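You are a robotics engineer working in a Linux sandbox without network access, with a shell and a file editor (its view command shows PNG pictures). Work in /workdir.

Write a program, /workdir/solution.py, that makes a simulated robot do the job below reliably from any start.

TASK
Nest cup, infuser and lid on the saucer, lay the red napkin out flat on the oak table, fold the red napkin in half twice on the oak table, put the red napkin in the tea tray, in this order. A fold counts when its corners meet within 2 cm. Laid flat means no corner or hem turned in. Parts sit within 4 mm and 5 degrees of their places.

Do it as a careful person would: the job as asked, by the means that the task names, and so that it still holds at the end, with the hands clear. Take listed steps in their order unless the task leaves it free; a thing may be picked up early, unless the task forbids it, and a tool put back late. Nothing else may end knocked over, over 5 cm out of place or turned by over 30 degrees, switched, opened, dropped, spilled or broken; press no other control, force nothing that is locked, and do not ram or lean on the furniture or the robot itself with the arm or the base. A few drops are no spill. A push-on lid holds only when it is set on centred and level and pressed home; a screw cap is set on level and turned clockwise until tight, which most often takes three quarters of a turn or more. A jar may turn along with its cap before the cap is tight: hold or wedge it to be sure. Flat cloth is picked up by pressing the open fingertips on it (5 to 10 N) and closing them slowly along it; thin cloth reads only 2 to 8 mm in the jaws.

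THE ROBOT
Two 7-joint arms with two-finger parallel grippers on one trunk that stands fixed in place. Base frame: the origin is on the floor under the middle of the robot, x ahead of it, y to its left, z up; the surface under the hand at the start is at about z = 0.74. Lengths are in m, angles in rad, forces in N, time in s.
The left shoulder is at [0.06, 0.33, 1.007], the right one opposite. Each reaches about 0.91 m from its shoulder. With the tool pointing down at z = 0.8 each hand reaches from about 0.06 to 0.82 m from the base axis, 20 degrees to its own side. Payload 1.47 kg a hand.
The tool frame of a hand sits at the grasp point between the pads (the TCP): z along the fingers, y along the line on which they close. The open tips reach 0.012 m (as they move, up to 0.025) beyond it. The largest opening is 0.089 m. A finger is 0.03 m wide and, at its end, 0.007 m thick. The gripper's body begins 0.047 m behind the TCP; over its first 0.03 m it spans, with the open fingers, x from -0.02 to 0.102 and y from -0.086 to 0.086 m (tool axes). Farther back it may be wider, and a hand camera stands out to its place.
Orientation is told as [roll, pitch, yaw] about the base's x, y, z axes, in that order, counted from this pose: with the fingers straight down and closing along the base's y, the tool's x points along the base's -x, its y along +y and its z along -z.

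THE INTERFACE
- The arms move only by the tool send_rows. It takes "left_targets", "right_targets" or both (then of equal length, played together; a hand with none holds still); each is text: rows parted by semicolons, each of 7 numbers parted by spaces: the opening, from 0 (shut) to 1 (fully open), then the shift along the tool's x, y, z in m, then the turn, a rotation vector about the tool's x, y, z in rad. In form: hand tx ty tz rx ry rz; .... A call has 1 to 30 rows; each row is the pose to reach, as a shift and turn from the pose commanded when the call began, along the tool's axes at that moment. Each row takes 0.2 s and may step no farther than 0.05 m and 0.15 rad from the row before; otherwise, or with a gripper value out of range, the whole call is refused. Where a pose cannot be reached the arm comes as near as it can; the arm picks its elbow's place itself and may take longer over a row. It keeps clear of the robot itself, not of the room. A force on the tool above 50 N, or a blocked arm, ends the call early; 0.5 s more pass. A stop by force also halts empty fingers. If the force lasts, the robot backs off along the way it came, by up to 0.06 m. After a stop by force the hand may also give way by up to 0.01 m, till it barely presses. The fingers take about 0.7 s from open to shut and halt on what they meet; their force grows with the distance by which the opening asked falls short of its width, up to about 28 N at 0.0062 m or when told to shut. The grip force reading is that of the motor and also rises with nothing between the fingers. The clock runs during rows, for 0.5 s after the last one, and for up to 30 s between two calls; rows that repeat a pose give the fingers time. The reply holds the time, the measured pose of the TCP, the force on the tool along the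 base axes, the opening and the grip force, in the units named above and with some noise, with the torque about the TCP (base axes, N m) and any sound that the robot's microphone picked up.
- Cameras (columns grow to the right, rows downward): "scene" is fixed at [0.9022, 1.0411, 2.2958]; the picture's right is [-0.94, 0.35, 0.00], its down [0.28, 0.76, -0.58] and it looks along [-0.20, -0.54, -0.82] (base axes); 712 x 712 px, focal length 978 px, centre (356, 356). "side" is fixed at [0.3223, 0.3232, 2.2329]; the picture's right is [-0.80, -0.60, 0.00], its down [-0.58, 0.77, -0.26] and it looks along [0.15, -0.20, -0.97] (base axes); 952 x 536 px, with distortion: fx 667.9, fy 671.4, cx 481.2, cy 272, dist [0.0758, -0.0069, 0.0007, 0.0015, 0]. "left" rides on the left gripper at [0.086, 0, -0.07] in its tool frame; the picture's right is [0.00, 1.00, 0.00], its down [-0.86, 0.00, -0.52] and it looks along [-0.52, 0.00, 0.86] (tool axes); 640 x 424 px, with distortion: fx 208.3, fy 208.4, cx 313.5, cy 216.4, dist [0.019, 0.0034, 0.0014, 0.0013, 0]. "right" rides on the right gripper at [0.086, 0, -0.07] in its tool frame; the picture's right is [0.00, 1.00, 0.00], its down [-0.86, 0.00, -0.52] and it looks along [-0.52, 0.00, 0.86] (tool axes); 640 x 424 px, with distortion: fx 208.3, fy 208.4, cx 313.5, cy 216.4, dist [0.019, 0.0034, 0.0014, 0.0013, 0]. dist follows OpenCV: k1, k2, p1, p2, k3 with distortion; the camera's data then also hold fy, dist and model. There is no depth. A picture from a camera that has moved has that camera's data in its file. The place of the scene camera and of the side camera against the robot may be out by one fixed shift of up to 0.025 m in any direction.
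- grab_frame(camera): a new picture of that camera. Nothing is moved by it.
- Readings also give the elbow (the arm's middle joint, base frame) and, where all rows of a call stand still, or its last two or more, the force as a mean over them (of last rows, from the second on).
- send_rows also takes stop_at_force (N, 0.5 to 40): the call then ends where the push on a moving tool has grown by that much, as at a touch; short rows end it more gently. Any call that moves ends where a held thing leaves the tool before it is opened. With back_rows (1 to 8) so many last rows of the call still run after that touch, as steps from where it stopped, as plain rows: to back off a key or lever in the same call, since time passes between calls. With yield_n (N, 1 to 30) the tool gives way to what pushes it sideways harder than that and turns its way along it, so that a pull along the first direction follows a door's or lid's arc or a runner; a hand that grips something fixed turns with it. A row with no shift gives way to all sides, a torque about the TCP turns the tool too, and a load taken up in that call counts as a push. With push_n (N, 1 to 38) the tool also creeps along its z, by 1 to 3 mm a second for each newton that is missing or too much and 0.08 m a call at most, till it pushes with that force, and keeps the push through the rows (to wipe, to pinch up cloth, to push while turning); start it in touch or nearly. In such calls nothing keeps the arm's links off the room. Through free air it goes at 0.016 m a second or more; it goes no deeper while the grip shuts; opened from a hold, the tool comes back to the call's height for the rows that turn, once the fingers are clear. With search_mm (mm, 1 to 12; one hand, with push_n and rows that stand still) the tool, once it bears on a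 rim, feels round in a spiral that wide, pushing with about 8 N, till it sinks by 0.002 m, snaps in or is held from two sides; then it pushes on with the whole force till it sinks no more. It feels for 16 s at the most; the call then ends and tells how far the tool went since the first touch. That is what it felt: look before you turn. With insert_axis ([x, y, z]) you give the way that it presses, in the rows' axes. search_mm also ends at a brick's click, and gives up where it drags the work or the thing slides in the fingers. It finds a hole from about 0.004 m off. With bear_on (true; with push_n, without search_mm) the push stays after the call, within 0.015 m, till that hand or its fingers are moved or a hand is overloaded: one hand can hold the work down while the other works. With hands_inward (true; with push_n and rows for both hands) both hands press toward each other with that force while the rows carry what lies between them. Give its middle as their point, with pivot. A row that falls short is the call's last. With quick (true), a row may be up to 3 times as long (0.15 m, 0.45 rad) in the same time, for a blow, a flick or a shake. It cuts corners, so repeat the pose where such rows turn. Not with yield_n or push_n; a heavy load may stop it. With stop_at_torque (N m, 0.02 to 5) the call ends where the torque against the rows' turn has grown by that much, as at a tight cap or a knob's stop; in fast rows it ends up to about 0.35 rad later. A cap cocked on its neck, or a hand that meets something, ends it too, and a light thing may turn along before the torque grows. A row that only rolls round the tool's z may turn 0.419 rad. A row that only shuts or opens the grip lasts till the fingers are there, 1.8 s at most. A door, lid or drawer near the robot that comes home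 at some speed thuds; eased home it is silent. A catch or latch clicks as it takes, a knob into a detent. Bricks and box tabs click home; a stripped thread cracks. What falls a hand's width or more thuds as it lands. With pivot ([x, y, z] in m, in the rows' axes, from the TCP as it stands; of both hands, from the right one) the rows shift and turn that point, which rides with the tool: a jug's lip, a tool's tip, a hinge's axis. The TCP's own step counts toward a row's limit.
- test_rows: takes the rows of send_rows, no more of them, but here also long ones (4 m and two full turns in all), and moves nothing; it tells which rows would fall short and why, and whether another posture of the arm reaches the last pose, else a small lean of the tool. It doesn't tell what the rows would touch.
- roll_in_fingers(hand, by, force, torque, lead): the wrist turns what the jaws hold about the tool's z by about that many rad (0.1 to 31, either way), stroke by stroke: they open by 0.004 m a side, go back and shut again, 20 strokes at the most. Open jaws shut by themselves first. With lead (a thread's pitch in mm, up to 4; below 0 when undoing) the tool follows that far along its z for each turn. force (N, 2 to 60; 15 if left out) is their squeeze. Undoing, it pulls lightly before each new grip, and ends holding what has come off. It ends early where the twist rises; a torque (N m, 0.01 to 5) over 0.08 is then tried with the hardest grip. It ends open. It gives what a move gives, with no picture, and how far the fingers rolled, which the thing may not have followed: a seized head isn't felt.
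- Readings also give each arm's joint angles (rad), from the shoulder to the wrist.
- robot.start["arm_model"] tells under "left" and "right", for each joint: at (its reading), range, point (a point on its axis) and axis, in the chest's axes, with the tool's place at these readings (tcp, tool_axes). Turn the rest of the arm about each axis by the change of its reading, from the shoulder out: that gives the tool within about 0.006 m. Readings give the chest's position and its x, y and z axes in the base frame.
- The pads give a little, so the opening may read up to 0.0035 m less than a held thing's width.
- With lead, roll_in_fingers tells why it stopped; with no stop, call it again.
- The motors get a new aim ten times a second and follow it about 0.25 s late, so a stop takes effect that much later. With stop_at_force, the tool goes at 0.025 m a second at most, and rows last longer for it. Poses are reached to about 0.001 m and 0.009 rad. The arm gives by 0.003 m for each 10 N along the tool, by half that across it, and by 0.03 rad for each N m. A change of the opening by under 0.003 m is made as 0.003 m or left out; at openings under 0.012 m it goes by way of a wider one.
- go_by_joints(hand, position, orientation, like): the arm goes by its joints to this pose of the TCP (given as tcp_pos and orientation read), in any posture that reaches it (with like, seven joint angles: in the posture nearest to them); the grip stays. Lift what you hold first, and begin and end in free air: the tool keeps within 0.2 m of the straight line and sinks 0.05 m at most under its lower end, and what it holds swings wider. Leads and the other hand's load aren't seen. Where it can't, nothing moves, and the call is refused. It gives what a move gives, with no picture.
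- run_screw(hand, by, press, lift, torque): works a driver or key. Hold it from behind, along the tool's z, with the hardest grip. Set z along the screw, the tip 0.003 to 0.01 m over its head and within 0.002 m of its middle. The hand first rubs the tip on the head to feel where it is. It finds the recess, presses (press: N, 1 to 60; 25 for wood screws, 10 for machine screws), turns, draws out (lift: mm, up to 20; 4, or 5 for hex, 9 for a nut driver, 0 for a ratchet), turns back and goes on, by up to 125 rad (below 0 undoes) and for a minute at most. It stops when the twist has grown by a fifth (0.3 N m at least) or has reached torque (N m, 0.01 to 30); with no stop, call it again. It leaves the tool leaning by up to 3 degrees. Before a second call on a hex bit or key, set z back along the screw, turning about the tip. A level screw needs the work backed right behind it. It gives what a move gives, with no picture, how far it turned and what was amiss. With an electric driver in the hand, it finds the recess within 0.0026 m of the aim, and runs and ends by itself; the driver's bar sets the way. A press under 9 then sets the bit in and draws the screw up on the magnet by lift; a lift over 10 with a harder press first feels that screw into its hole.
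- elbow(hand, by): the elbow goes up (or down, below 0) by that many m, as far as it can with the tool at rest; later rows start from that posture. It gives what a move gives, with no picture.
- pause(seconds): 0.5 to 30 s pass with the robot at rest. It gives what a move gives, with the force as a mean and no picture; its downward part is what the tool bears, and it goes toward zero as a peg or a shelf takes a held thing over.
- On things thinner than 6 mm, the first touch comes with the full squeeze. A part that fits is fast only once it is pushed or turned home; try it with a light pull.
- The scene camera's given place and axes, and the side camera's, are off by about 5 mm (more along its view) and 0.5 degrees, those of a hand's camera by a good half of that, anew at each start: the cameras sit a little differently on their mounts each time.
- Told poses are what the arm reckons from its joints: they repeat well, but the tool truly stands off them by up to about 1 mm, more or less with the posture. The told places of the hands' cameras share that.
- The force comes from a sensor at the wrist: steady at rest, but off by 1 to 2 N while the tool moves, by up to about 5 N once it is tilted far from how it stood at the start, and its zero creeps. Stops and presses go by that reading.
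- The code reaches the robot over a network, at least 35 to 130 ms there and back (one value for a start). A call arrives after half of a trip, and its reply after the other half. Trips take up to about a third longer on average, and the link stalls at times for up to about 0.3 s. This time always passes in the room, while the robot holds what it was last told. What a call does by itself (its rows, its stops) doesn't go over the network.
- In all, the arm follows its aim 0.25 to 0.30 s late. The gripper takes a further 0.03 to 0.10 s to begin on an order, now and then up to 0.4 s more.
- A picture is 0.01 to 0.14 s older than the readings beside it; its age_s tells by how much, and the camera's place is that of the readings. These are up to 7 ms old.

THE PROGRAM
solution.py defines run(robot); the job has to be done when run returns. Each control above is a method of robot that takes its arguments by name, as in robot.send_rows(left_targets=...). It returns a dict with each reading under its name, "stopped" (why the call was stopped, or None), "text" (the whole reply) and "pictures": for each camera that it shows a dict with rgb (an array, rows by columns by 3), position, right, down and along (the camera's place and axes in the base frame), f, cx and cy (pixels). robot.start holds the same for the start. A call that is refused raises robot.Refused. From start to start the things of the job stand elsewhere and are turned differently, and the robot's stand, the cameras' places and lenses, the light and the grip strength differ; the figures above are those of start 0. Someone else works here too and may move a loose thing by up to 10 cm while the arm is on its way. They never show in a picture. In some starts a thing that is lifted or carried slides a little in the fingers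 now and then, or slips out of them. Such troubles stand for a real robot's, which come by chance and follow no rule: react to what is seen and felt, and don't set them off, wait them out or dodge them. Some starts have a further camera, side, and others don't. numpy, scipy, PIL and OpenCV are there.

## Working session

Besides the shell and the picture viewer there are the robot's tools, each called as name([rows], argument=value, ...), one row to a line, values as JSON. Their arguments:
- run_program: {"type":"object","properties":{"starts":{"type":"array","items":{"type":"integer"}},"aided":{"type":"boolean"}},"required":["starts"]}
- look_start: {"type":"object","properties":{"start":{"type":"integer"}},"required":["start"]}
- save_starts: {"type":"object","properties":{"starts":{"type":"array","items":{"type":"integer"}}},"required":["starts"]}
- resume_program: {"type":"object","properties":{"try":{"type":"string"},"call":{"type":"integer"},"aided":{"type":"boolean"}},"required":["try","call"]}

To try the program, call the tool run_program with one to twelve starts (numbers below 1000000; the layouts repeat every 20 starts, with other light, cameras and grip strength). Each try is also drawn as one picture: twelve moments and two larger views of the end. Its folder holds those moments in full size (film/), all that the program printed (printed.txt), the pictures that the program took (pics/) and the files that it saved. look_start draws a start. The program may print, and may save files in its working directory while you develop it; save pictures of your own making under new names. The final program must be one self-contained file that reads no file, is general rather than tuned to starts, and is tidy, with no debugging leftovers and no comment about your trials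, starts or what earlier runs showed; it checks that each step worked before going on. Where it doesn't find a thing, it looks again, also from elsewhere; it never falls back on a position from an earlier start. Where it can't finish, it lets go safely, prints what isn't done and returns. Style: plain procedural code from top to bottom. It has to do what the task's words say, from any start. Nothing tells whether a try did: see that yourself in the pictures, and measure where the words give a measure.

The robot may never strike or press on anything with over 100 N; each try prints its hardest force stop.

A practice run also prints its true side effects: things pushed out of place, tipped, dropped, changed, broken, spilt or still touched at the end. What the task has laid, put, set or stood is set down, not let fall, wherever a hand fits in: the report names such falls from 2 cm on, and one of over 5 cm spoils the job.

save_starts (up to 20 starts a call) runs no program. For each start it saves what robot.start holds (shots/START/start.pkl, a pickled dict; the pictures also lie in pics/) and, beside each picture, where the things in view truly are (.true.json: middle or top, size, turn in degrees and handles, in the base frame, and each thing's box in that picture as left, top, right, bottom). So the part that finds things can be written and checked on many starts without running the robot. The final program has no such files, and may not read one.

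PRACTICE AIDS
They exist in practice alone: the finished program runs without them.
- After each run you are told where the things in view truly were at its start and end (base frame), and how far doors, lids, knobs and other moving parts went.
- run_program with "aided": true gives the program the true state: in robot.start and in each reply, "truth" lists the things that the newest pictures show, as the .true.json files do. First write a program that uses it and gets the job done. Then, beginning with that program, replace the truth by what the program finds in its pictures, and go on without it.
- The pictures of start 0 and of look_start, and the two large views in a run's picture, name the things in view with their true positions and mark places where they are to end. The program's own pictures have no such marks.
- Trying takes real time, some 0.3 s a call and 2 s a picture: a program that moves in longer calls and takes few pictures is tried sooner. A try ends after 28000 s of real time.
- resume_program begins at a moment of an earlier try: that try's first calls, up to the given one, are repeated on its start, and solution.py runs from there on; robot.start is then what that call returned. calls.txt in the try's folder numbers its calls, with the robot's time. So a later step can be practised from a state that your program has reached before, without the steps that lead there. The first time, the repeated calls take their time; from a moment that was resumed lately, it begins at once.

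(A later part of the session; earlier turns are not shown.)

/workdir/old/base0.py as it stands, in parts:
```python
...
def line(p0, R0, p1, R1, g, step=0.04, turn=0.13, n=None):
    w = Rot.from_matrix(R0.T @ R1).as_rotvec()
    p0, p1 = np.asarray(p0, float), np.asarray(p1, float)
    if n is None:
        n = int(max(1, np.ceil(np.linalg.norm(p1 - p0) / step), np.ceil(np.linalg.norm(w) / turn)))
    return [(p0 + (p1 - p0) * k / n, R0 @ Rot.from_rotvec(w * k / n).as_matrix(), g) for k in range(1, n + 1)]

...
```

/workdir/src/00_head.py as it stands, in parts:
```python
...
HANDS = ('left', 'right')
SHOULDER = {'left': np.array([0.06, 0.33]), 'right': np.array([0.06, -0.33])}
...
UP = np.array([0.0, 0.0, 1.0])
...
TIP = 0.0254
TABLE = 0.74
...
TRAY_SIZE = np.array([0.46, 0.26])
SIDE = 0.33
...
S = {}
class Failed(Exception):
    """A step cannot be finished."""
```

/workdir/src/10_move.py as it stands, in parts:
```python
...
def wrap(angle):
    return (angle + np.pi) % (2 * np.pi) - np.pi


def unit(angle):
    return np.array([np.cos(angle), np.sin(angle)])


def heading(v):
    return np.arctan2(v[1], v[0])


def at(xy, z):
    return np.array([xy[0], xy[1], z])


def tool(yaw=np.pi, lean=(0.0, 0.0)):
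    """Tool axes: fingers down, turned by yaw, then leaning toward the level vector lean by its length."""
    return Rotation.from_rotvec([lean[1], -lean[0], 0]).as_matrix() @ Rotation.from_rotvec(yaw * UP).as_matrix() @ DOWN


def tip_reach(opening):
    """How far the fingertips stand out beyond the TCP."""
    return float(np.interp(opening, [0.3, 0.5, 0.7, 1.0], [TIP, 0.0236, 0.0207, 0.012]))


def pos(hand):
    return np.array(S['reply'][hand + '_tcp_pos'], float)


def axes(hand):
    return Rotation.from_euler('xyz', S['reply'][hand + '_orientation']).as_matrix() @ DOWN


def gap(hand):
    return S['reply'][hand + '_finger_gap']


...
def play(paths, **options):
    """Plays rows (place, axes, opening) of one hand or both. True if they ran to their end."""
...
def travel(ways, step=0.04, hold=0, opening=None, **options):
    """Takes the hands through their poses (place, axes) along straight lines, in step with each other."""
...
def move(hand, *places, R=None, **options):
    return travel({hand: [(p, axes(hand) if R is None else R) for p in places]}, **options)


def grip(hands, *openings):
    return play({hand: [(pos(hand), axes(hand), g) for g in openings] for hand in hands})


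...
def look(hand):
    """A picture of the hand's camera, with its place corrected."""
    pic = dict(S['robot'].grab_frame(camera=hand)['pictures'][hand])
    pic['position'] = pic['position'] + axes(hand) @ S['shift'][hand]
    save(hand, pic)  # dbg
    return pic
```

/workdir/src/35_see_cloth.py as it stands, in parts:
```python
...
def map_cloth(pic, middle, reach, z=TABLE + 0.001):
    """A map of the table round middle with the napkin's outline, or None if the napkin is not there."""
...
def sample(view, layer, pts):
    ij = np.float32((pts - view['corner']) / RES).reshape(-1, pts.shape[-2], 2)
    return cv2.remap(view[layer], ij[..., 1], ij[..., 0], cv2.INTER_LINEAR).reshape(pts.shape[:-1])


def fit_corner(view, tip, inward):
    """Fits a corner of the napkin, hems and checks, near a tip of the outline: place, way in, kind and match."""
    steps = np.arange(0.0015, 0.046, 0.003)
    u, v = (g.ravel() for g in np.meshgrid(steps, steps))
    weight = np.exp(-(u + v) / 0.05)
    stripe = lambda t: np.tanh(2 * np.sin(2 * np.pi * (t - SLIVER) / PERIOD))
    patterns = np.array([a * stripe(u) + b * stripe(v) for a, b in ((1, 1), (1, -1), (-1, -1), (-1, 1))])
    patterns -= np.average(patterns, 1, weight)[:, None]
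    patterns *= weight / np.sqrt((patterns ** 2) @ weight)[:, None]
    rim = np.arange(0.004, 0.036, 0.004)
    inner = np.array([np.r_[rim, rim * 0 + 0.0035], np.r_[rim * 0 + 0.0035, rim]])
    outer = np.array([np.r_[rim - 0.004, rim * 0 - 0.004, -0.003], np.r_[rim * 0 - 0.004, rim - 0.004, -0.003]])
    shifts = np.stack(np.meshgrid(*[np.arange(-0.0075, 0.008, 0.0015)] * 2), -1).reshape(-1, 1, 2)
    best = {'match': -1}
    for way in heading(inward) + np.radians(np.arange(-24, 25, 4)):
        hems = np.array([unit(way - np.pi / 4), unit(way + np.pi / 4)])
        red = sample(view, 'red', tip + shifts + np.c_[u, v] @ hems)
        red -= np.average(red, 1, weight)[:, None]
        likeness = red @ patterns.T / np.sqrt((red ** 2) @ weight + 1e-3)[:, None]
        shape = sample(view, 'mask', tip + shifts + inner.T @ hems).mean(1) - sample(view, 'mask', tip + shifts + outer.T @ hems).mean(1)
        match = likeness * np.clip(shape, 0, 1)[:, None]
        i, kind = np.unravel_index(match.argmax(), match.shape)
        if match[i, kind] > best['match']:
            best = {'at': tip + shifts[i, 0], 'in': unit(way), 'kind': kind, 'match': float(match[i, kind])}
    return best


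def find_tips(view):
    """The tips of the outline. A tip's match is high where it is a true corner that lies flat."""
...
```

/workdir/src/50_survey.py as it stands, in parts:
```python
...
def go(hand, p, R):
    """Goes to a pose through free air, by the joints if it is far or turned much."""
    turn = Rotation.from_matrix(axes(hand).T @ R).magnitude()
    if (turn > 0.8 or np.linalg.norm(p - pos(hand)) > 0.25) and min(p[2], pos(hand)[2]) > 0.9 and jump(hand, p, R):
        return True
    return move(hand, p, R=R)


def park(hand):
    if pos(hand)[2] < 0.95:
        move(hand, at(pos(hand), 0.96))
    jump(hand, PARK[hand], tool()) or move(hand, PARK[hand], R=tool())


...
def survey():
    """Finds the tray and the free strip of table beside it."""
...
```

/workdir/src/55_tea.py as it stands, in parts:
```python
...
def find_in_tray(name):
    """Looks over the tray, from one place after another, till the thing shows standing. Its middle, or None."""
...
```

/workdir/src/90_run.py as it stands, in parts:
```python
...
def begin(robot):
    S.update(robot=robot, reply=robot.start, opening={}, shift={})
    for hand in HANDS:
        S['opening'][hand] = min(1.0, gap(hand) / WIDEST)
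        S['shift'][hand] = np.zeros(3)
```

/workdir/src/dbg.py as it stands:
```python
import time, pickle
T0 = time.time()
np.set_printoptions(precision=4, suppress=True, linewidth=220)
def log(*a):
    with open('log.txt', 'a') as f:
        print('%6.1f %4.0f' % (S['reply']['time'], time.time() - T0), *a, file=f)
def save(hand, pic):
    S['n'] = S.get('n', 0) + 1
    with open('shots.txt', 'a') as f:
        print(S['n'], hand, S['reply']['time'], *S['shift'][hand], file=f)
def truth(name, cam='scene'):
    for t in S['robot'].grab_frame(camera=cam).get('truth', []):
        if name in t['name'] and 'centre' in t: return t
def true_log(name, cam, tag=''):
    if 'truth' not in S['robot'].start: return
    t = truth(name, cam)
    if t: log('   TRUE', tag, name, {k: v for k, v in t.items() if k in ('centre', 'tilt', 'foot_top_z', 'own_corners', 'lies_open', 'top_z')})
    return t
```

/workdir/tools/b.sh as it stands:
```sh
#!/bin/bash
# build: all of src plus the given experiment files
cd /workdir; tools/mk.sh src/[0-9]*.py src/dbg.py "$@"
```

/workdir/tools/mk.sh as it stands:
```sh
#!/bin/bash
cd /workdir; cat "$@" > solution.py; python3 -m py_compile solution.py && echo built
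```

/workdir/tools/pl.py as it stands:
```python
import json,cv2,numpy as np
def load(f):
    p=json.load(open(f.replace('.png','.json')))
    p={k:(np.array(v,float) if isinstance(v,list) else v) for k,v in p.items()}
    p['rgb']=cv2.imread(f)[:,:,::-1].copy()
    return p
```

View /workdir/view/m.png

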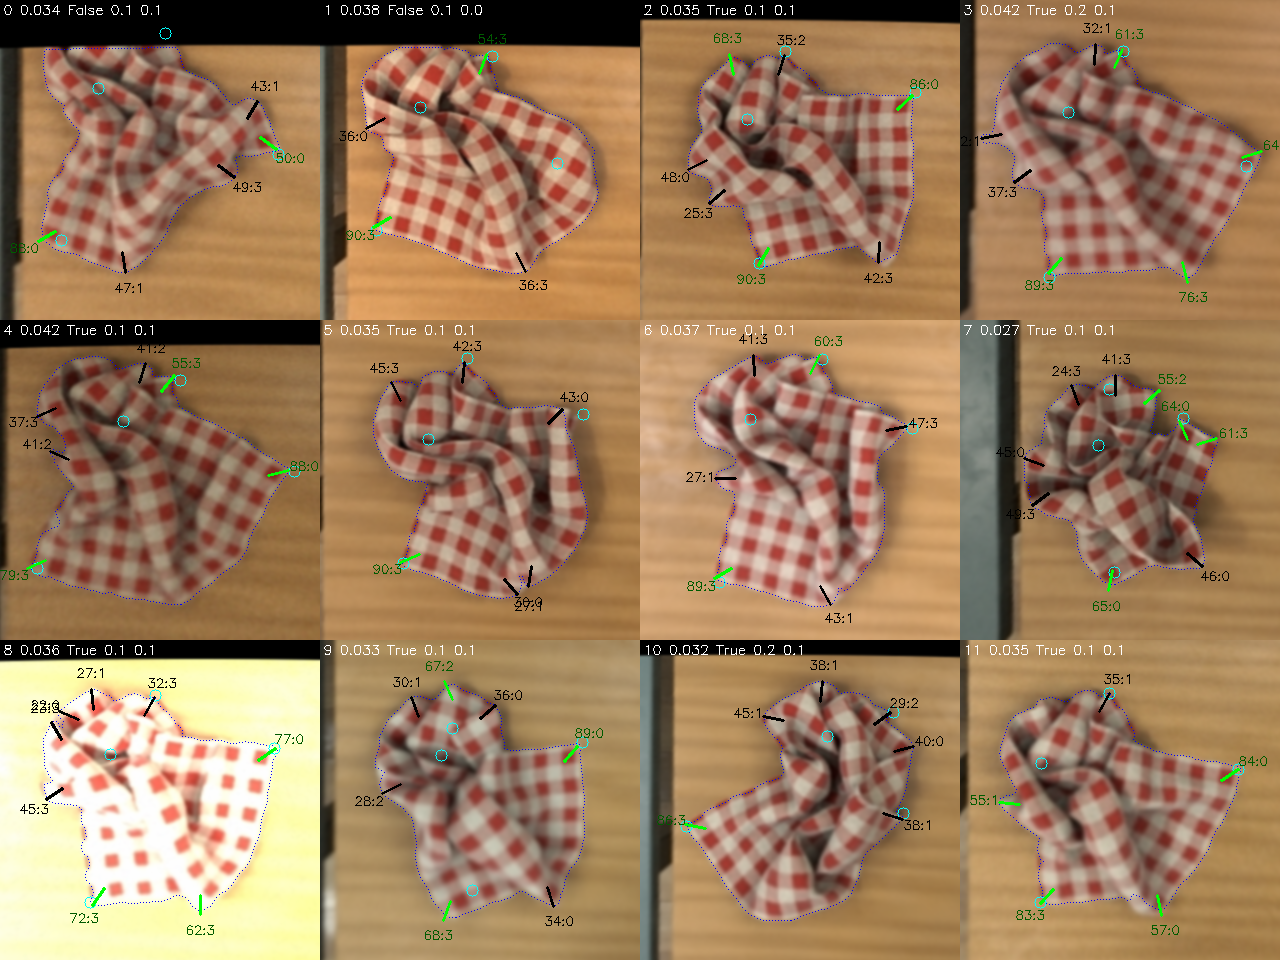

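```bash
cd /workdir && cat > src/60_cloth.py <<'EOF'
# ---------------------------------------------------------------- handling cloth

# Balls (x, y, z in tool axes, radius) that cover a hand and its wrist.
HAND_BALLS = np.array([[0, 0, 0, 0.03], [0, 0.05, -0.07, 0.04], [0, -0.05, -0.07, 0.04], [0.075, 0, -0.075, 0.04],
                       [0, 0, -0.13, 0.06], [0, 0, -0.2, 0.06], [0, 0, -0.27, 0.08]])


def in_reach(hand, p, R, margin=0.0):
    """Whether the arm is long enough for a pose."""
    arm = p - 0.247 * R[:, 2] - at(SHOULDER[hand], 1.007)
    axial = arm @ R[:, 2]
    return np.hypot(np.sqrt(arm @ arm - axial ** 2) - 0.076, axial) < 0.635 - margin


def wrist_turn(hand, xy, yaw):
    """How far a hand with this yaw is turned from the middle of its wrist's range."""
    return wrap(yaw - np.pi - heading(xy[:2] - SHOULDER[hand]))


def balls(p, R):
    return np.c_[p + HAND_BALLS[:, :3] @ R.T, HAND_BALLS[:, 3]]


def room(a, b):
    return (np.linalg.norm(a[:, None, :3] - b[:, :3], axis=-1) - a[:, None, 3] - b[:, 3]).min()


def tea_room(p, R):
    return room(balls(p, R), np.array([[*S['stack'], z, r] for z, r in ((0.76, 0.045), (0.80, 0.035), (0.83, 0.035))]))


def tips_at(hand, tip, yaw):
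    """The pose with the shut fingertips at a place, leaning outward as far as the reach needs."""
    out = unit(heading(tip[:2] - SHOULDER[hand]))
    for lean in np.arange(0, 1.3, 0.02):
        R = tool(yaw, out * lean)
        p = tip - TIP * R[:, 2]
        if in_reach(hand, p, R, 0.012):
            break
    return p + 0.014 * np.sin(lean) * UP, R


def fingertips(hand):
    return pos(hand) + TIP * axes(hand)[:, 2]


def yaw_of(hand):
    R = axes(hand)
    return heading([R[1, 1] - R[0, 0], -R[0, 1] - R[1, 0]])


def lead(ways, step=0.025, **options):
    """Takes the shut fingertips through places (x, y, z, yaw). True if the hands got there with what they hold."""
    poses = {}
    for hand, way in ways.items():
        way = np.array([[*fingertips(hand), yaw_of(hand)], *way])
        way[:, 3] = [wrist_turn(hand, w, w[3]) for w in way]
        fine = np.concatenate([np.linspace(a, b, 3)[1:] for a, b in zip(way, way[1:])])
        poses[hand] = [tips_at(hand, w[:3], w[3] + np.pi + heading(w[:2] - SHOULDER[hand])) for w in fine]
    return travel(poses, step=step, **options)


def pinch_poses(hand, xy, ridge, slack=0.5):
    """Poses (cost, place, axes, yaw) that pinch a ridge along about that way at xy, the best first."""
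    poses = []
    for off in np.linspace(-slack, slack, 5):
        for yaw in heading(ridge) + off + np.array([0, np.pi]):
            turn = abs(wrist_turn(hand, xy, yaw))
            for lean in (0, -0.2, -0.35, 0.2, -0.5, 0.35, -0.65):
                R = tool(yaw, unit(yaw) * lean)
                p = at(xy, TABLE) - R @ [0.014 * np.sign(lean), 0, TIP]
                if turn < 2.4 and in_reach(hand, p, R) and in_reach(hand, p + 0.07 * UP, R) and tea_room(p, R) > 0.01:
                    poses.append((abs(off) + abs(lean) + 0.1 * turn, p, R, yaw))
                    break
    return sorted(poses, key=lambda pose: pose[0])


def pinch_pair(left, right):
    """The best two of the hands' pinch poses that keep clear of each other, or None."""
    pairs = [(a[0] + b[0], a, b) for a in left for b in right if room(balls(*a[1:3]), balls(*b[1:3])) > 0.025]
    return dict(zip(HANDS, min(pairs, key=lambda pair: pair[0])[1:])) if pairs else None


def holds(hand):
    return gap(hand) > 0.0011


def pinch(poses, opening=0.4, push=7):
    """Presses the open fingertips on the cloth and shuts them slowly. True if every hand holds cloth."""
    rise = (tip_reach(opening) - TIP + 0.004) * UP
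    travel({hand: [(p + rise + 0.015 * UP, R), (p + rise, R)] for hand, (p, R) in poses.items()}, step=0.02, opening=opening)
    openings = [opening] * 6 + list(np.linspace(opening, 0.1, round((opening - 0.1) / 0.06) + 1)[1:]) + [0, 0]
    play({hand: [(pos(hand), axes(hand), g) for g in openings] for hand in poses}, push_n=push)
    travel({hand: [(pos(hand) + 0.012 * UP, axes(hand))] for hand in poses}, step=0.006)
    log('   pinched', {hand: gap(hand) for hand in poses})  # dbg
    return all(holds(hand) for hand in poses)


def let_go(hands, opening=0.5):
    """Opens slowly and lifts the hands off the cloth."""
    grip(hands, *np.linspace(0.1, opening, 5))
    travel({hand: [(pos(hand) + 0.03 * UP, axes(hand))] for hand in hands}, step=0.01)
    for hand in hands:
        tip = fingertips(hand)
        lead({hand: [(*tip[:2], max(tip[2], 0.90), yaw_of(hand))]}, step=0.04)


def put_down():
    """Lowers whatever the hands hold onto the table and lets go."""
    hands = [hand for hand in HANDS if S['opening'][hand] < 0.05]
    for hand in hands:
        if not holds(hand):
            let_go([hand])
            park(hand)
    hands = [hand for hand in hands if S['opening'][hand] < 0.05]
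    if hands:
        lead({hand: [(*fingertips(hand)[:2], TABLE + 0.015, yaw_of(hand))] for hand in hands})
        let_go(hands)


def look_at_napkin():
    """Maps the whole napkin from above, with the left hand's camera."""
    park('right')
    middle, height = S.get('napkin', np.array([0.58, S['lane']])), 0.44
    for attempt in range(7):
        R = tool(np.pi, (0.22, 0))
        p = at(middle, TABLE + height) - R @ [0.086, 0, -0.07]
        while not in_reach('left', p, R):
            p[:2] -= 0.01 * unit(heading(p[:2] - SHOULDER['left']))
        go('left', p, R)
        view = map_cloth(look('left'), middle, 0.36)
        if view is None:
            middle = np.array([(0.45, 0.68)[attempt % 2], (S['edge'] - 0.2, 0.0, -0.15)[attempt // 2 % 3]])
            continue
        middle = S['napkin'] = (view['outline'].min(0) + view['outline'].max(0)) / 2
        if view['whole'] or attempt > 2:
            view['tips'] = find_tips(view)
            show(view)  # dbg
            return view
        height = 0.50
    raise Failed('the napkin is not found')


def hover(hand, pose):
    """Brings the hand over a pinch pose."""
    _, p, R, yaw = pose
    if pos(hand)[2] > 0.9:
        go(hand, *tips_at(hand, at(p, 0.91), yaw))
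    return move(hand, p + 0.07 * UP, R=R, opening=0.4)


def pinch_tips(tips, poses):
    """Pinches tips of the napkin, after a close look that they are still there."""
    aims = {}
    for hand, tip in tips.items():
        if not hover(hand, poses[hand]):
            return False
        view = map_cloth(look(hand), tip['at'], 0.12)
        near = [t for t in find_tips(view) if np.linalg.norm(t['at'] - tip['at']) < 0.025] if view else []
        if near:
            seen = max(near, key=lambda t: t['match'] - 10 * np.linalg.norm(t['at'] - tip['at']))
            log('   close look', hand, (seen['at'] - tip['at']) * 1000, '%.2f %.2f' % (tip['match'], seen['match']))  # dbg
        elif view and sample(view, 'mask', pinch_point(tip)[None])[0] > 0.5 and tip['match'] < TRUE_CORNER:
            seen = tip
        else:
            log('   close look fails', hand)  # dbg
            return False
        aims[hand] = (poses[hand][1] + at(pinch_point(seen) - pinch_point(tip), 0), poses[hand][2])
    return pinch(aims)


def pinch_point(tip):
    return tip['at'] + 0.021 * tip['in']

EOF
cat > src/65_flatten.py <<'EOF'
# ---------------------------------------------------------------- laying the napkin flat

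TRUE_CORNER = 0.75
NEAR_HEM = 0.305


def choose_lane():
    """y of the middle of the free strip of table on which the napkin is worked."""
    way = S['tray way']
    sides = np.linspace(-0.5, 0.5, 21)
    tray = np.array([S['tray'] + a * TRAY_SIZE[0] * way + b * TRAY_SIZE[1] * np.array([-way[1], way[0]]) for a in sides for b in sides])
    S['tray side'] = tray[tray[:, 0] < 0.72, 1].max()
    S['lane'] = min(max(0.1, S['tray side'] + 0.25), (S['tray side'] + S['edge']) / 2)


def flat_corners(view):
    """The napkin's corners (near right, far right, far left, near left) if it lies flat, else None."""
    tips = sorted(view['tips'], key=lambda t: -t['match'])[:4]
    if len(tips) < 4 or tips[3]['match'] < 0.65:
        return None
    tips.sort(key=lambda t: heading(t['at'] - view['middle']))
    corners = np.array([t['at'] for t in tips])
    sides = np.roll(corners, -1, 0) - corners
    lengths = np.linalg.norm(sides, axis=1)
    out = np.max([(view['outline'] - c) @ [s[1], -s[0]] / n for c, s, n in zip(corners, sides, lengths)], axis=0)
    log('   flat?', lengths, 'area %.4f' % view['area'], 'out %.4f %.4f' % (out.min(), out.max()), [round(t['match'], 2) for t in tips])  # dbg
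    if lengths.min() > SIDE - 0.008 and np.abs(out).max() < 0.009 and view['area'] > 0.98 * SIDE ** 2:
        return corners


def tip_worth(tip):
    return tip['match'] + 1.0 * (tip['match'] > TRUE_CORNER) + 0.3 * max(0.0, 1.9 - tip['angle'])


def neighbours(a, b):
    """Whether two tips are true corners with one hem between them: their checks then differ."""
    return min(a['match'], b['match']) > TRUE_CORNER and (a['kind'] - b['kind']) % 2 == 1


def choose_tips(view):
    """The two tips that are best to lift the napkin by, and the poses for them (None if out of reach)."""
    for tip in view['tips']:
        tip['poses'] = {hand: pinch_poses(hand, pinch_point(tip), tip['in']) for hand in HANDS}
    options = []
    for a in view['tips']:
        for b in view['tips']:
            apart = a['at'] - b['at']
            if np.linalg.norm(apart) > 0.12 and apart[1] > -0.3 * abs(apart[0]):
                poses = pinch_pair(a['poses']['left'], b['poses']['right'])
                worth = tip_worth(a) + tip_worth(b) + neighbours(a, b) + min(np.linalg.norm(apart), 0.3) + 0.5 * apart[1]
                worth += 0.9 - 0.3 * (poses['left'][0] + poses['right'][0]) if poses else 0
                if poses or b['poses']['left']:
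                    options.append((worth - 0.1 * (a['at'][0] + b['at'][0]), a, b, poses))
    if not options:
        raise Failed('the napkin is out of reach')
    return max(options, key=lambda option: option[0])[1:]


def drag(tip):
    """The left hand draws the napkin by a tip to where the right hand reaches it."""
    pose = tip['poses']['left'][0]
    if pinch_tips({'left': tip}, {'left': pose}):
        start, goal = fingertips('left')[:2], np.array([0.40, S['lane'] - 0.11])
        turn = wrap(heading(start - goal) - heading(tip['in']))
        yaw = np.pi + heading(goal - SHOULDER['left']) + np.clip(wrist_turn('left', goal, pose[3] + turn), -2.4, 2.4)
        lead({'left': [(*start, TABLE + 0.05, pose[3]), (*(0.85 * goal + 0.15 * start), TABLE + 0.04, yaw), (*goal, TABLE + 0.008, yaw)]})
        S['napkin'] = goal + [0.12, 0.11]
    put_down()


def spread_and_lay(view, left, right, poses):
    """Lifts the napkin by two tips, draws them apart and lays it down in one long stroke."""
    if not pinch_tips({'left': left, 'right': right}, poses):
        return put_down()
    tips = {'left': left, 'right': right}
    across = left['at'] - right['at']
    body_beyond = (view['middle'] - right['at']) @ [across[1], -across[0]] > 0
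    way = -1 if body_beyond and neighbours(left, right) else 1
    start = NEAR_HEM + 0.395 if way < 0 else 0.275
    side = {'left': 1, 'right': -1}
    yaws = {}
    for hand in HANDS:
        turn = wrap(heading([-way, -side[hand]]) - heading(tips[hand]['in']))
        spot = np.array([0.5, S['lane'] + side[hand] * 0.15])
        middle = np.pi + heading(spot - SHOULDER[hand])
        yaws[hand] = middle + np.clip(wrist_turn(hand, spot, poses[hand][3]) + turn, -2.4, 2.4)
    places = lambda half, *steps: {hand: [(x, S['lane'] + side[hand] * half, z, yaws[hand]) for x, z in steps] for hand in HANDS}
    half = min(np.linalg.norm(fingertips('left') - fingertips('right')) / 2, 0.14)
    log('   lay', 'way', way, 'half %.3f' % half, yaws)  # dbg
    if not (lead({hand: [(*fingertips(hand)[:2], 0.92, poses[hand][3])] for hand in HANDS}, step=0.035)
            and lead(places(half, (0.48, 1.11)), step=0.035)):
        return put_down()
    lead(places(0.175, (0.48, 1.11)), step=0.004, stop_at_force=3)
    half = (fingertips('left')[1] - fingertips('right')[1]) / 2 - 0.004
    log('   taut %.3f' % (2 * half + 0.008), gap('left'), gap('right'))  # dbg
    if all(holds(hand) for hand in HANDS) and lead(places(half, (0.48, 1.11), (start, 1.10)), step=0.03, hold=3):
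        true_log('napkin', 'scene', 'hang')  # dbg
        stroke = ((0.04, 1.04), (0.30, 0.785), (0.36, 0.752), (0.38, 0.747))
        if lead(places(half, *[(start + way * s, z) for s, z in stroke])):
            let_go(HANDS)
    S['napkin'] = np.array([0.48, S['lane']])
    put_down()


def lay_flat():
    """Lifts and lays the napkin till it lies flat. Its corners."""
    for _ in range(S.get('rounds', 14)):
        view = look_at_napkin()
        corners = flat_corners(view)
        if corners is not None:
            return corners
        left, right, poses = choose_tips(view)
        log('pair' if poses else 'drag', left['at'], '%.2f' % left['match'], right['at'], '%.2f' % right['match'])  # dbg
        if poses:
            spread_and_lay(view, left, right, poses)
        else:
            drag(right)
    raise Failed('the napkin does not lie flat')

EOF
cat >> src/dbg.py <<'EOF'
def show(v, text=''):
    t = true_log('napkin', 'scene')
    im = np.uint8(np.clip(v['top'] - 8, 0, 255))[::-1, ::-1].copy(); n = im.shape[0]
    P = lambda p: (int(round(n - 1 - (p[1] - v['corner'][1]) / RES)), int(round(n - 1 - (p[0] - v['corner'][0]) / RES)))
    for p in v['outline'][::3]: im[P(p)[1], P(p)[0]] = (0, 0, 255)
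    for p in (t['own_corners'] if t else ()): cv2.circle(im, P(p), 6, (0, 255, 255), 2)
    for k in v.get('tips', ()):
        cv2.line(im, P(k['at']), P(k['at'] + 0.02 * k['in']), (0, 255, 0) if k['match'] > 0.75 else (0, 0, 0), 2)
        q = P(k['at'] - 0.018 * k['in']); cv2.putText(im, '%d' % (k['match'] * 100), (q[0] - 12, q[1] + 5), 0, 0.6, (0, 0, 0), 2)
    c = P((v['outline'].min(0) + v['outline'].max(0)) / 2); h = 220
    im = np.pad(im, ((h, h), (h, h), (0, 0)))[c[1]:c[1] + 2 * h, c[0]:c[0] + 2 * h].copy()
    S['v'] = S.get('v', 0) + 1
    cv2.putText(im, '%d t%.0f A%.2f %s %s' % (S['v'], S['reply']['time'], v['area'] / SIDE ** 2, t and t['lies_open'], text), (3, 432), 0, 0.7, (255, 255, 255), 2)
    cv2.imwrite('v%02d.jpg' % S['v'], im[:, :, ::-1])
EOF
cat > exp/n1.py <<'EOF'
def run(robot):
    begin(robot)
    S['rounds'] = 6
    try:
        survey()
        S['stack'] = find_in_tray('saucer')
        choose_lane()
        log('lane', S['lane'], S['tray side'], S['edge'])
        lay_flat()
        print('FLAT')
    except Failed as e:
        print('FAILED', e)
EOF
cat > tools/vs.py <<'EOF'
# sheet of the napkin views of a run: vs.py RUN size cols [first [starts...]]
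import sys,glob,cv2,numpy as np
run,size,cols=sys.argv[1],int(sys.argv[2]),int(sys.argv[3]); first=int(sys.argv[4]) if len(sys.argv)>4 else 0
ds=sorted(glob.glob('/workdir/runs/%s_start*'%run),key=lambda d:int(d.split('start')[-1]))
if len(sys.argv)>5: ds=[d for d in ds if d.split('start')[-1] in sys.argv[5:]]
rows=[]
for d in ds:
    fs=sorted(glob.glob(d+'/v*.jpg'))[first:]
    if len(ds)>1: fs=fs[:cols]
    ims=[cv2.resize(cv2.imread(f),(size,size),interpolation=cv2.INTER_AREA) for f in fs]
    if not ims: continue
    cv2.putText(ims[0],d.split('/')[-1],(2,12),0,0.45,(255,255,255),1)
    while len(ims)%cols: ims.append(ims[0]*0)
    rows+=[np.hstack(ims[i:i+cols]) for i in range(0,len(ims),cols)]
cv2.imwrite('/workdir/view/m.png',np.vstack(rows))
EOF
tools/b.sh exp/n1.py
```

```text
built
```

run_program(starts=[2,4,8], aided=true)

```text
start 2: the program ran to its end; ended at 137 s after 83 calls; force stops 0; side effects: none; picture: runs/041_start2/film.png
truly, at the start (base frame, m): green cup middle [0.485, -0.415, 0.783], turned -157.0 degrees; steel infuser middle [0.441, -0.314, 0.777], turned -157.0 degrees; green lid middle [0.555, -0.325, 0.761], turned -157.0 degrees; red napkin middle [0.663, 0.242, 0.758], its own corners [[0.692, 0.284, 0.741], [0.76, 0.246, 0.742], [0.719, 0.116, 0.741], [0.548, 0.272, 0.745]], 32% lying open; oak table top [0.624, -0.235, 0.74], turned 90.0 degrees; tea tray top [0.481, -0.357, 0.746], turned 23.0 degrees; tea tray middle [0.481, -0.357, 0.751], turned 23.0 degrees; saucer middle [0.336, -0.42, 0.752], turned -157.0 degrees
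truly, at the end (base frame, m): green cup middle [0.485, -0.415, 0.783], turned -157.0 degrees; steel infuser middle [0.441, -0.314, 0.777], turned -157.0 degrees; green lid middle [0.555, -0.325, 0.761], turned -157.0 degrees; red napkin middle [0.552, 0.13, 0.75], its own corners [[0.634, 0.246, 0.741], [0.696, 0.05, 0.741], [0.378, -0.023, 0.757], [0.488, 0.197, 0.745]], 47% lying open; oak table top [0.624, -0.235, 0.74], turned 90.0 degrees; tea tray top [0.481, -0.357, 0.746], turned 23.0 degrees
FAILED the napkin does not lie flat

start 4: the program ran to its end; ended at 84 s after 64 calls; force stops 0; side effects: none; picture: runs/041_start4/film.png
truly, at the start (base frame, m): green cup middle [0.538, -0.135, 0.783], turned 17.0 degrees; steel infuser middle [0.571, -0.24, 0.777], turned 17.0 degrees; green lid middle [0.459, -0.218, 0.761], turned 17.0 degrees; red napkin middle [0.672, 0.414, 0.755], its own corners [[0.716, 0.432, 0.742], [0.757, 0.375, 0.741], [0.666, 0.261, 0.741], [0.569, 0.518, 0.741]], 36% lying open; oak table top [0.674, -0.085, 0.74], turned 90.0 degrees; tea tray top [0.535, -0.194, 0.746], turned -163.0 degrees; tea tray middle [0.535, -0.194, 0.751], turned -163.0 degrees; saucer middle [0.686, -0.146, 0.752], turned 17.0 degrees
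truly, at the end (base frame, m): green cup middle [0.538, -0.135, 0.783], turned 17.0 degrees; steel infuser middle [0.571, -0.24, 0.777], turned 17.0 degrees; green lid middle [0.459, -0.218, 0.761], turned 17.0 degrees; red napkin middle [0.556, 0.283, 0.749], its own corners [[0.644, 0.35, 0.741], [0.689, 0.211, 0.741], [0.382, 0.122, 0.757], [0.472, 0.434, 0.741]], 56% lying open; oak table top [0.674, -0.085, 0.74], turned 90.0 degrees; tea tray top [0.535, -0.194, 0.746], turned -163.0 degrees; saucer middle [0.686, -0.146, 0.752], turned 17.0 degrees; tea tray middle [0.535, -0.194, 0.751], turned -163.0 degrees
FAILED the napkin does not lie flat

start 8: the program ran to its end; ended at 108 s after 75 calls; force stops 0; side effects: none; picture: runs/041_start8/film.png
truly, at the start (base frame, m): green cup middle [0.488, -0.128, 0.783], turned -96.0 degrees; steel infuser middle [0.378, -0.118, 0.777], turned -96.0 degrees; green lid middle [0.443, -0.023, 0.761], turned -96.0 degrees; red napkin middle [0.667, 0.375, 0.757], its own corners [[0.696, 0.405, 0.741], [0.755, 0.36, 0.741], [0.702, 0.241, 0.741], [0.548, 0.425, 0.741]], 31% lying open; oak table top [0.674, -0.085, 0.74], turned 90.0 degrees; tea tray top [0.435, -0.103, 0.746], turned 84.0 degrees; tea tray middle [0.435, -0.103, 0.751], turned 84.0 degrees; saucer middle [0.42, -0.26, 0.752], turned -96.0 degrees
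truly, at the end (base frame, m): green cup middle [0.488, -0.128, 0.783], turned -96.0 degrees; steel infuser middle [0.378, -0.118, 0.777], turned -96.0 degrees; green lid middle [0.443, -0.023, 0.761], turned -96.0 degrees; red napkin middle [0.575, 0.333, 0.751], its own corners [[0.671, 0.389, 0.74], [0.705, 0.227, 0.741], [0.379, 0.221, 0.755], [0.504, 0.415, 0.741]], 45% lying open; oak table top [0.674, -0.085, 0.74], turned 90.0 degrees; tea tray top [0.435, -0.103, 0.746], turned 84.0 degrees; saucer middle [0.42, -0.26, 0.752], turned -96.0 degrees; tea tray middle [0.435, -0.103, 0.751], turned 84.0 degrees
FAILED the napkin does not lie flat
```

```bash
cd /workdir; grep -v TRUE runs/041_start2/log.txt | tail -n +6 | cut -c1-150; grep -v TRUE runs/041_start4/log.txt | tail -n +6 | head -14| cut -c1-150; python3 tools/vs.py 041 250 6
```

```text
  27.9   25 drag [0.5452 0.2713] 0.90 [0.715  0.1176] 0.88
  32.8   29    close look left [1.5    2.0147] 0.88 0.88
  49.3   64    pinched {'left': 0.0021}
  66.5   98 pair [0.5239 0.252 ] 0.65 [0.6894 0.0501] 0.90
  70.0  100    close look left [1.2096 5.7096] 0.65 0.68
  74.4  104    close look fails right
  81.7  111 pair [0.522  0.2515] 0.74 [0.6908 0.0516] 0.90
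  85.3  115    close look left [0.2107 4.    ] 0.74 0.69
  89.6  118    close look fails right
  92.0  120    stop: out of reach {'right': array([0.6804, 0.0596, 0.9407])}
  96.9  125 pair [0.5225 0.2515] 0.71 [0.69   0.0496] 0.89
 100.4  129    close look left [1.468 4.   ] 0.71 0.68
 105.5  134    close look fails right
 114.3  142 pair [0.5226 0.2516] 0.71 [0.6894 0.0505] 0.90
 118.6  145    close look left [1.0883 5.5883] 0.71 0.70
 122.9  149    close look fails right
 129.7  156 pair [0.5237 0.2521] 0.74 [0.69 0.05] 0.90
 133.5  159    close look left [0.3812 4.8812] 0.74 0.68
 137.1  162    close look fails right
  25.3   24 drag [0.568  0.5162] 0.78 [0.6669 0.2632] 0.91
  29.3   27    close look left [-3.1396  2.    ] 0.91 0.87
  36.6   43    pinched {'left': 0.002}
  51.6   73 drag [0.4702 0.4342] 0.87 [0.6859 0.2126] 0.90
  55.0   76    close look fails left
  58.5   81 drag [0.4708 0.435 ] 0.89 [0.6849 0.2136] 0.90
  62.1   84    close look fails left
  65.5   89 drag [0.4715 0.4357] 0.89 [0.6869 0.2141] 0.90
  69.0   92    close look fails left
  72.2   96 drag [0.4708 0.4345] 0.89 [0.6861 0.2138] 0.90
  75.6   99    close look fails left
  79.7  103 drag [0.4713 0.435 ] 0.89 [0.6871 0.2138] 0.91
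  83.9  106    close look fails left
```

View /workdir/view/m.png

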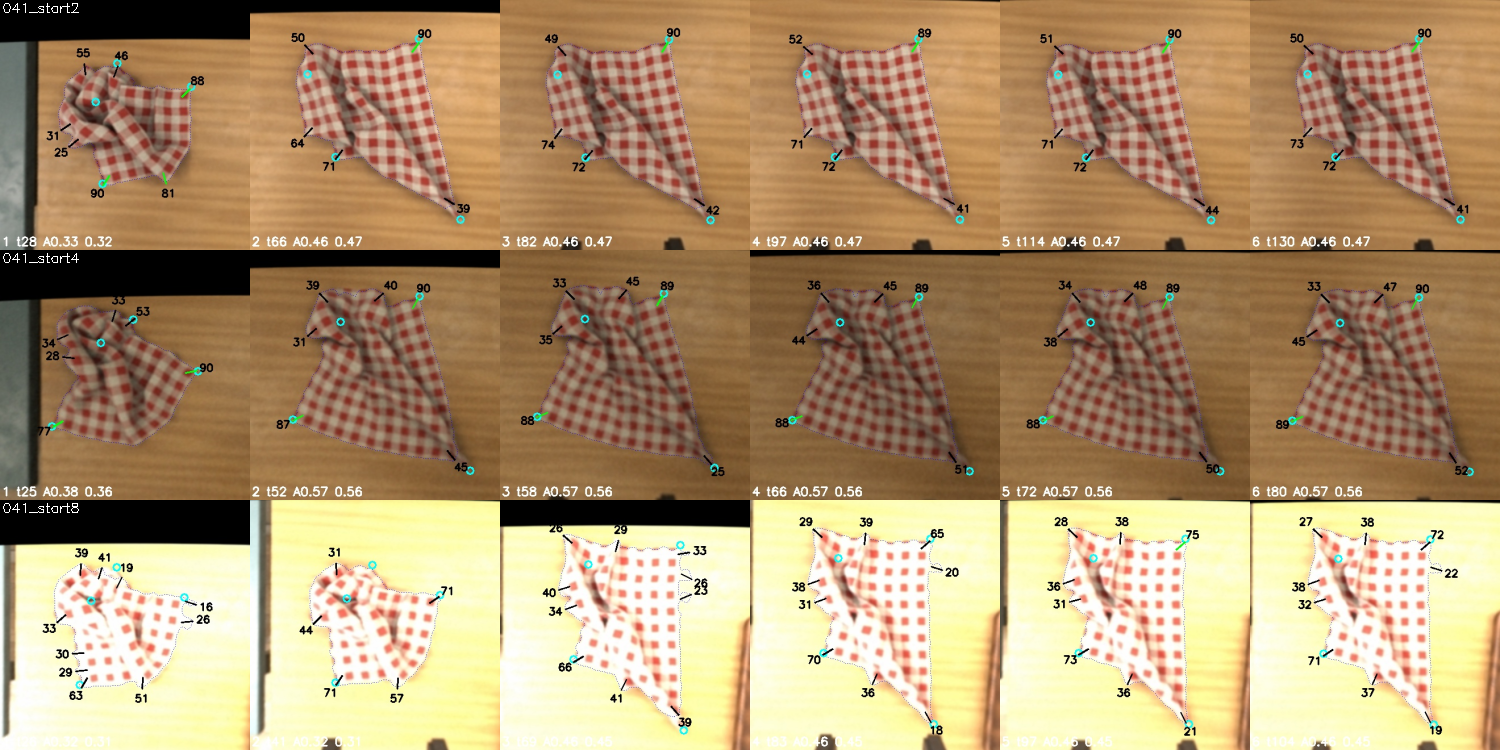

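```bash
cd /workdir && python3 - <<'EOF'
s=open('src/60_cloth.py').read()
s=s.replace("""    if pos(hand)[2] > 0.9:
        go(hand, *tips_at(hand, at(p, 0.91), yaw))
    return move(hand, p + 0.07 * UP, R=R, opening=0.4)""","""    p = p - 0.075 * R[:, 2]
    if pos(hand)[2] > 0.9:
        go(hand, *tips_at(hand, at(p, 0.91), yaw))
    return move(hand, p, R=R, opening=0.4)""")
s=s.replace("in_reach(hand, p, R) and in_reach(hand, p + 0.07 * UP, R) and tea_room(p, R) > 0.01","in_reach(hand, p + 0.02 * UP, R) and tea_room(p, R) > 0.01 and tea_room(p - 0.075 * R[:, 2], R) > 0")
s=s.replace("""            view['tips'] = find_tips(view)
""","""            view['tips'] = find_tips(view)
            for xy, kind in S.get('released', []):
                tip = min(view['tips'], key=lambda t: np.linalg.norm(t['at'] - xy), default=None)
                if tip and np.linalg.norm(tip['at'] - xy) < 0.04 and tip['match'] < TRUE_CORNER:
                    tip.update(kind=kind, known=True)
""")
s=s.replace("""    grip(hands, *np.linspace(0.1, opening, 5))
""","""    S['released'] = [(fingertips(hand)[:2], kind) for hand, kind in S.pop('corners held', {}).items() if hand in hands]
    grip(hands, *np.linspace(0.1, opening, 5))
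""")
s=s.replace("""    return pinch(aims)
""","""    S['corners held'] = {hand: tip['kind'] for hand, tip in tips.items() if is_corner(tip)}
    return pinch(aims)


def is_corner(tip):
    return tip['match'] > TRUE_CORNER or 'known' in tip
""")
open('src/60_cloth.py','w').write(s)
s=open('src/65_flatten.py').read()
s=s.replace("return tip['match'] + 1.0 * (tip['match'] > TRUE_CORNER) +","return tip['match'] + is_corner(tip) +")
s=s.replace("return min(a['match'], b['match']) > TRUE_CORNER and (a","return is_corner(a) and is_corner(b) and (a")
open('src/65_flatten.py','w').write(s)
s=open('src/35_see_cloth.py').read()
s=s.replace("""    patterns = np.array([a * stripe(u) + b * stripe(v) for a, b in ((1, 1), (1, -1), (-1, -1), (-1, 1))])
""","""    patterns = np.array([(a * stripe(u) + 1.6) * (b * stripe(v) + 1.6) for a, b in ((1, 1), (1, -1), (-1, -1), (-1, 1))])
""")
open('src/35_see_cloth.py','w').write(s)
s=open('src/dbg.py').read()
s=s.replace("(0, 255, 0) if k['match'] > 0.75 else (0, 0, 0)","(0, 255, 0) if k['match'] > 0.75 else (255, 0, 255) if 'known' in k else (0, 0, 0)")
open('src/dbg.py','w').write(s)
EOF
cat > /tmp/a.py <<'EOF'
import sys; sys.path.insert(0,'/workdir/tools')
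from cl import *
for n in range(12):
    T=json.load(open(f'/workdir/runs/035_start{n}/truth.json')); t=[t for t in T if 'napkin' in t['name']][0]
    S['edge']=[x for x in T if x['name']=='oak table'][0]['top'][1]+0.625
    p=load(sorted(glob.glob(f'/workdir/runs/035_start{n}/pics/0*_left.png'))[1])
    v=map_cloth(p,[0.58,0.3],0.34); C=np.array(t['own_corners'])[:,:2]
    print(n,[('%.2f'%k['match'])+('*' if np.linalg.norm(C-k['at'],axis=1).min()<0.008 else '') for k in find_tips(v) if k['match']>0.6])
EOF
python3 /tmp/a.py; tools/b.sh exp/n1.py
```

```text
0 ['0.92']
1 ['0.97*']
2 ['0.91*', '0.97*', '0.75']
3 ['0.94*', '0.78', '0.67', '0.65*']
4 ['0.93*', '0.82']
5 ['0.96*']
6 ['0.95*', '0.64*']
7 ['0.69*', '0.65', '0.68']
8 ['0.87*', '0.85*', '0.72']
9 ['0.94*', '0.71', '0.72']
10 ['0.90*']
11 ['0.89*', '0.86*']
built
```

run_program(starts=[0,2,4,7,8,10], aided=true)

```text
start 0: the program ran to its end; ended at 108 s after 74 calls; force stops 0; side effects: none; picture: runs/042_start0/film.png
truly, at the start (base frame, m): green cup middle [0.584, -0.339, 0.783], turned -108.0 degrees; steel infuser middle [0.48, -0.305, 0.777], turned -108.0 degrees; green lid middle [0.563, -0.227, 0.761], turned -108.0 degrees; red napkin middle [0.708, 0.429, 0.758], its own corners [[0.748, 0.464, 0.741], [0.803, 0.397, 0.744], [0.682, 0.284, 0.741], [0.596, 0.501, 0.741]], 32% lying open; oak table top [0.674, -0.085, 0.74], turned 90.0 degrees; tea tray top [0.538, -0.303, 0.746], turned 72.0 degrees; tea tray middle [0.538, -0.303, 0.751], turned 72.0 degrees; saucer middle [0.49, -0.453, 0.752], turned -108.0 degrees
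truly, at the end (base frame, m): green cup middle [0.584, -0.339, 0.783], turned -108.0 degrees; steel infuser middle [0.48, -0.305, 0.777], turned -108.0 degrees; green lid middle [0.563, -0.227, 0.761], turned -108.0 degrees; red napkin middle [0.535, 0.228, 0.748], its own corners [[0.685, 0.321, 0.745], [0.691, 0.134, 0.741], [0.388, 0.073, 0.75], [0.455, 0.363, 0.741]], 61% lying open; oak table top [0.674, -0.085, 0.74], turned 90.0 degrees; tea tray top [0.538, -0.303, 0.746], turned 72.0 degrees; saucer middle [0.49, -0.453, 0.752], turned -108.0 degrees; tea tray middle [0.538, -0.303, 0.751], turned 72.0 degrees; tap leaflet middle [0.805, 0.425, 0.525], turned -179.0 degrees
FAILED the napkin does not lie flat

start 2: the program ran to its end; ended at 141 s after 84 calls; force stops 0; side effects: none; picture: runs/042_start2/film.png
truly, at the start (base frame, m): green cup middle [0.485, -0.415, 0.783], turned -157.0 degrees; steel infuser middle [0.441, -0.314, 0.777], turned -157.0 degrees; green lid middle [0.555, -0.325, 0.761], turned -157.0 degrees; red napkin middle [0.663, 0.242, 0.758], its own corners [[0.692, 0.284, 0.741], [0.76, 0.246, 0.742], [0.719, 0.116, 0.741], [0.548, 0.272, 0.745]], 32% lying open; oak table top [0.624, -0.235, 0.74], turned 90.0 degrees; tea tray top [0.481, -0.357, 0.746], turned 23.0 degrees; tea tray middle [0.481, -0.357, 0.751], turned 23.0 degrees; saucer middle [0.336, -0.42, 0.752], turned -157.0 degrees
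truly, at the end (base frame, m): green cup middle [0.485, -0.415, 0.783], turned -157.0 degrees; steel infuser middle [0.441, -0.314, 0.777], turned -157.0 degrees; green lid middle [0.555, -0.325, 0.761], turned -157.0 degrees; red napkin middle [0.508, 0.111, 0.745], its own corners [[0.408, 0.262, 0.741], [0.615, 0.25, 0.741], [0.676, -0.037, 0.749], [0.364, -0.032, 0.741]], 80% lying open; oak table top [0.624, -0.235, 0.74], turned 90.0 degrees; tea tray top [0.481, -0.357, 0.746], turned 23.0 degrees
FAILED the napkin does not lie flat

start 4: the program ran to its end; ended at 220 s after 121 calls; force stops 0; side effects: none; picture: runs/042_start4/film.png
truly, at the start (base frame, m): green cup middle [0.538, -0.135, 0.783], turned 17.0 degrees; steel infuser middle [0.571, -0.24, 0.777], turned 17.0 degrees; green lid middle [0.459, -0.218, 0.761], turned 17.0 degrees; red napkin middle [0.672, 0.414, 0.755], its own corners [[0.716, 0.432, 0.742], [0.757, 0.375, 0.741], [0.666, 0.261, 0.741], [0.569, 0.518, 0.741]], 36% lying open; oak table top [0.674, -0.085, 0.74], turned 90.0 degrees; tea tray top [0.535, -0.194, 0.746], turned -163.0 degrees; tea tray middle [0.535, -0.194, 0.751], turned -163.0 degrees; saucer middle [0.686, -0.146, 0.752], turned 17.0 degrees
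truly, at the end (base frame, m): green cup middle [0.538, -0.135, 0.783], turned 17.0 degrees; steel infuser middle [0.571, -0.24, 0.777], turned 17.0 degrees; green lid middle [0.459, -0.218, 0.761], turned 17.0 degrees; red napkin middle [0.559, 0.254, 0.748], its own corners [[0.669, 0.444, 0.744], [0.465, 0.249, 0.741], [0.684, 0.071, 0.743], [0.405, 0.249, 0.741]], 42% lying open; oak table top [0.674, -0.085, 0.74], turned 90.0 degrees; tea tray top [0.535, -0.194, 0.746], turned -163.0 degrees; tea tray middle [0.535, -0.194, 0.751], turned -163.0 degrees
FAILED the napkin does not lie flat

start 7: the program ran to its end; ended at 220 s after 116 calls; force stops 0; side effects: none; picture: runs/042_start7/film.png
truly, at the start (base frame, m): green cup middle [0.436, -0.163, 0.783], turned 116.0 degrees; steel infuser middle [0.535, -0.115, 0.777], turned 116.0 degrees; green lid middle [0.529, -0.229, 0.761], turned 116.0 degrees; red napkin middle [0.588, 0.434, 0.76], its own corners [[0.614, 0.461, 0.741], [0.67, 0.45, 0.776], [0.641, 0.376, 0.747], [0.487, 0.445, 0.741]], 24% lying open; oak table top [0.624, -0.085, 0.74], turned 90.0 degrees; tea tray top [0.494, -0.157, 0.746], turned -64.0 degrees; saucer middle [0.425, -0.014, 0.752], turned 116.0 degrees
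truly, at the end (base frame, m): green cup middle [0.436, -0.163, 0.783], turned 116.0 degrees; steel infuser middle [0.535, -0.115, 0.777], turned 116.0 degrees; green lid middle [0.529, -0.229, 0.761], turned 116.0 degrees; red napkin middle [0.465, 0.217, 0.759], its own corners [[0.383, 0.226, 0.741], [0.463, 0.307, 0.741], [0.417, 0.19, 0.774], [0.412, 0.197, 0.753]], 18% lying open; oak table top [0.624, -0.085, 0.74], turned 90.0 degrees; tea tray top [0.494, -0.157, 0.746], turned -64.0 degrees; saucer middle [0.425, -0.015, 0.752], turned 116.0 degrees; tea tray middle [0.494, -0.157, 0.751], turned -64.0 degrees
FAILED the napkin does not lie flat

start 8: the program ran to its end; ended at 143 s after 89 calls; force stops 0; side effects: none; picture: runs/042_start8/film.png
truly, at the start (base frame, m): green cup middle [0.488, -0.128, 0.783], turned -96.0 degrees; steel infuser middle [0.378, -0.118, 0.777], turned -96.0 degrees; green lid middle [0.443, -0.023, 0.761], turned -96.0 degrees; red napkin middle [0.667, 0.375, 0.757], its own corners [[0.696, 0.405, 0.741], [0.755, 0.36, 0.741], [0.702, 0.241, 0.741], [0.548, 0.425, 0.741]], 31% lying open; oak table top [0.674, -0.085, 0.74], turned 90.0 degrees; tea tray top [0.435, -0.103, 0.746], turned 84.0 degrees; tea tray middle [0.435, -0.103, 0.751], turned 84.0 degrees; saucer middle [0.42, -0.26, 0.752], turned -96.0 degrees
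truly, at the end (base frame, m): green cup middle [0.488, -0.128, 0.783], turned -96.0 degrees; steel infuser middle [0.378, -0.118, 0.777], turned -96.0 degrees; green lid middle [0.443, -0.023, 0.761], turned -96.0 degrees; red napkin middle [0.592, 0.34, 0.749], its own corners [[0.596, 0.496, 0.741], [0.421, 0.361, 0.741], [0.545, 0.225, 0.742], [0.592, 0.333, 0.752]], 47% lying open; oak table top [0.674, -0.085, 0.74], turned 90.0 degrees; tea tray top [0.435, -0.103, 0.746], turned 84.0 degrees; saucer middle [0.42, -0.26, 0.752], turned -96.0 degrees; red tape gun middle [0.668, 0.834, 0.769], turned 10.0 degrees; tea tray middle [0.435, -0.103, 0.751], turned 84.0 degrees
FAILED the napkin does not lie flat

start 10: the program ran to its end; ended at 134 s after 82 calls; force stops 0; side effects: none; picture: runs/042_start10/film.png
truly, at the start (base frame, m): green cup middle [0.55, -0.225, 0.783], turned 9.0 degrees; steel infuser middle [0.567, -0.333, 0.777], turned 9.0 degrees; green lid middle [0.46, -0.295, 0.761], turned 9.0 degrees; red napkin middle [0.658, 0.286, 0.76], its own corners [[0.709, 0.285, 0.741], [0.733, 0.219, 0.741], [0.632, 0.209, 0.741], [0.619, 0.426, 0.741]], 28% lying open; oak table top [0.674, -0.185, 0.74], turned 90.0 degrees; tea tray top [0.539, -0.282, 0.746], turned -171.0 degrees; tea tray middle [0.539, -0.282, 0.751], turned -171.0 degrees; saucer middle [0.695, -0.257, 0.752], turned 9.0 degrees
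truly, at the end (base frame, m): green cup middle [0.55, -0.225, 0.783], turned 9.0 degrees; steel infuser middle [0.567, -0.333, 0.777], turned 9.0 degrees; green lid middle [0.46, -0.295, 0.761], turned 9.0 degrees; red napkin middle [0.392, 0.065, 0.756], its own corners [[0.435, 0.03, 0.741], [0.416, 0.016, 0.754], [0.371, -0.019, 0.741], [0.415, 0.152, 0.741]], 20% lying open; oak table top [0.674, -0.185, 0.74], turned 90.0 degrees; tea tray top [0.539, -0.282, 0.746], turned -171.0 degrees; tea tray middle [0.539, -0.282, 0.751], turned -171.0 degrees; saucer middle [0.695, -0.257, 0.752], turned 9.0 degrees
FAILED the napkin does not lie flat
```

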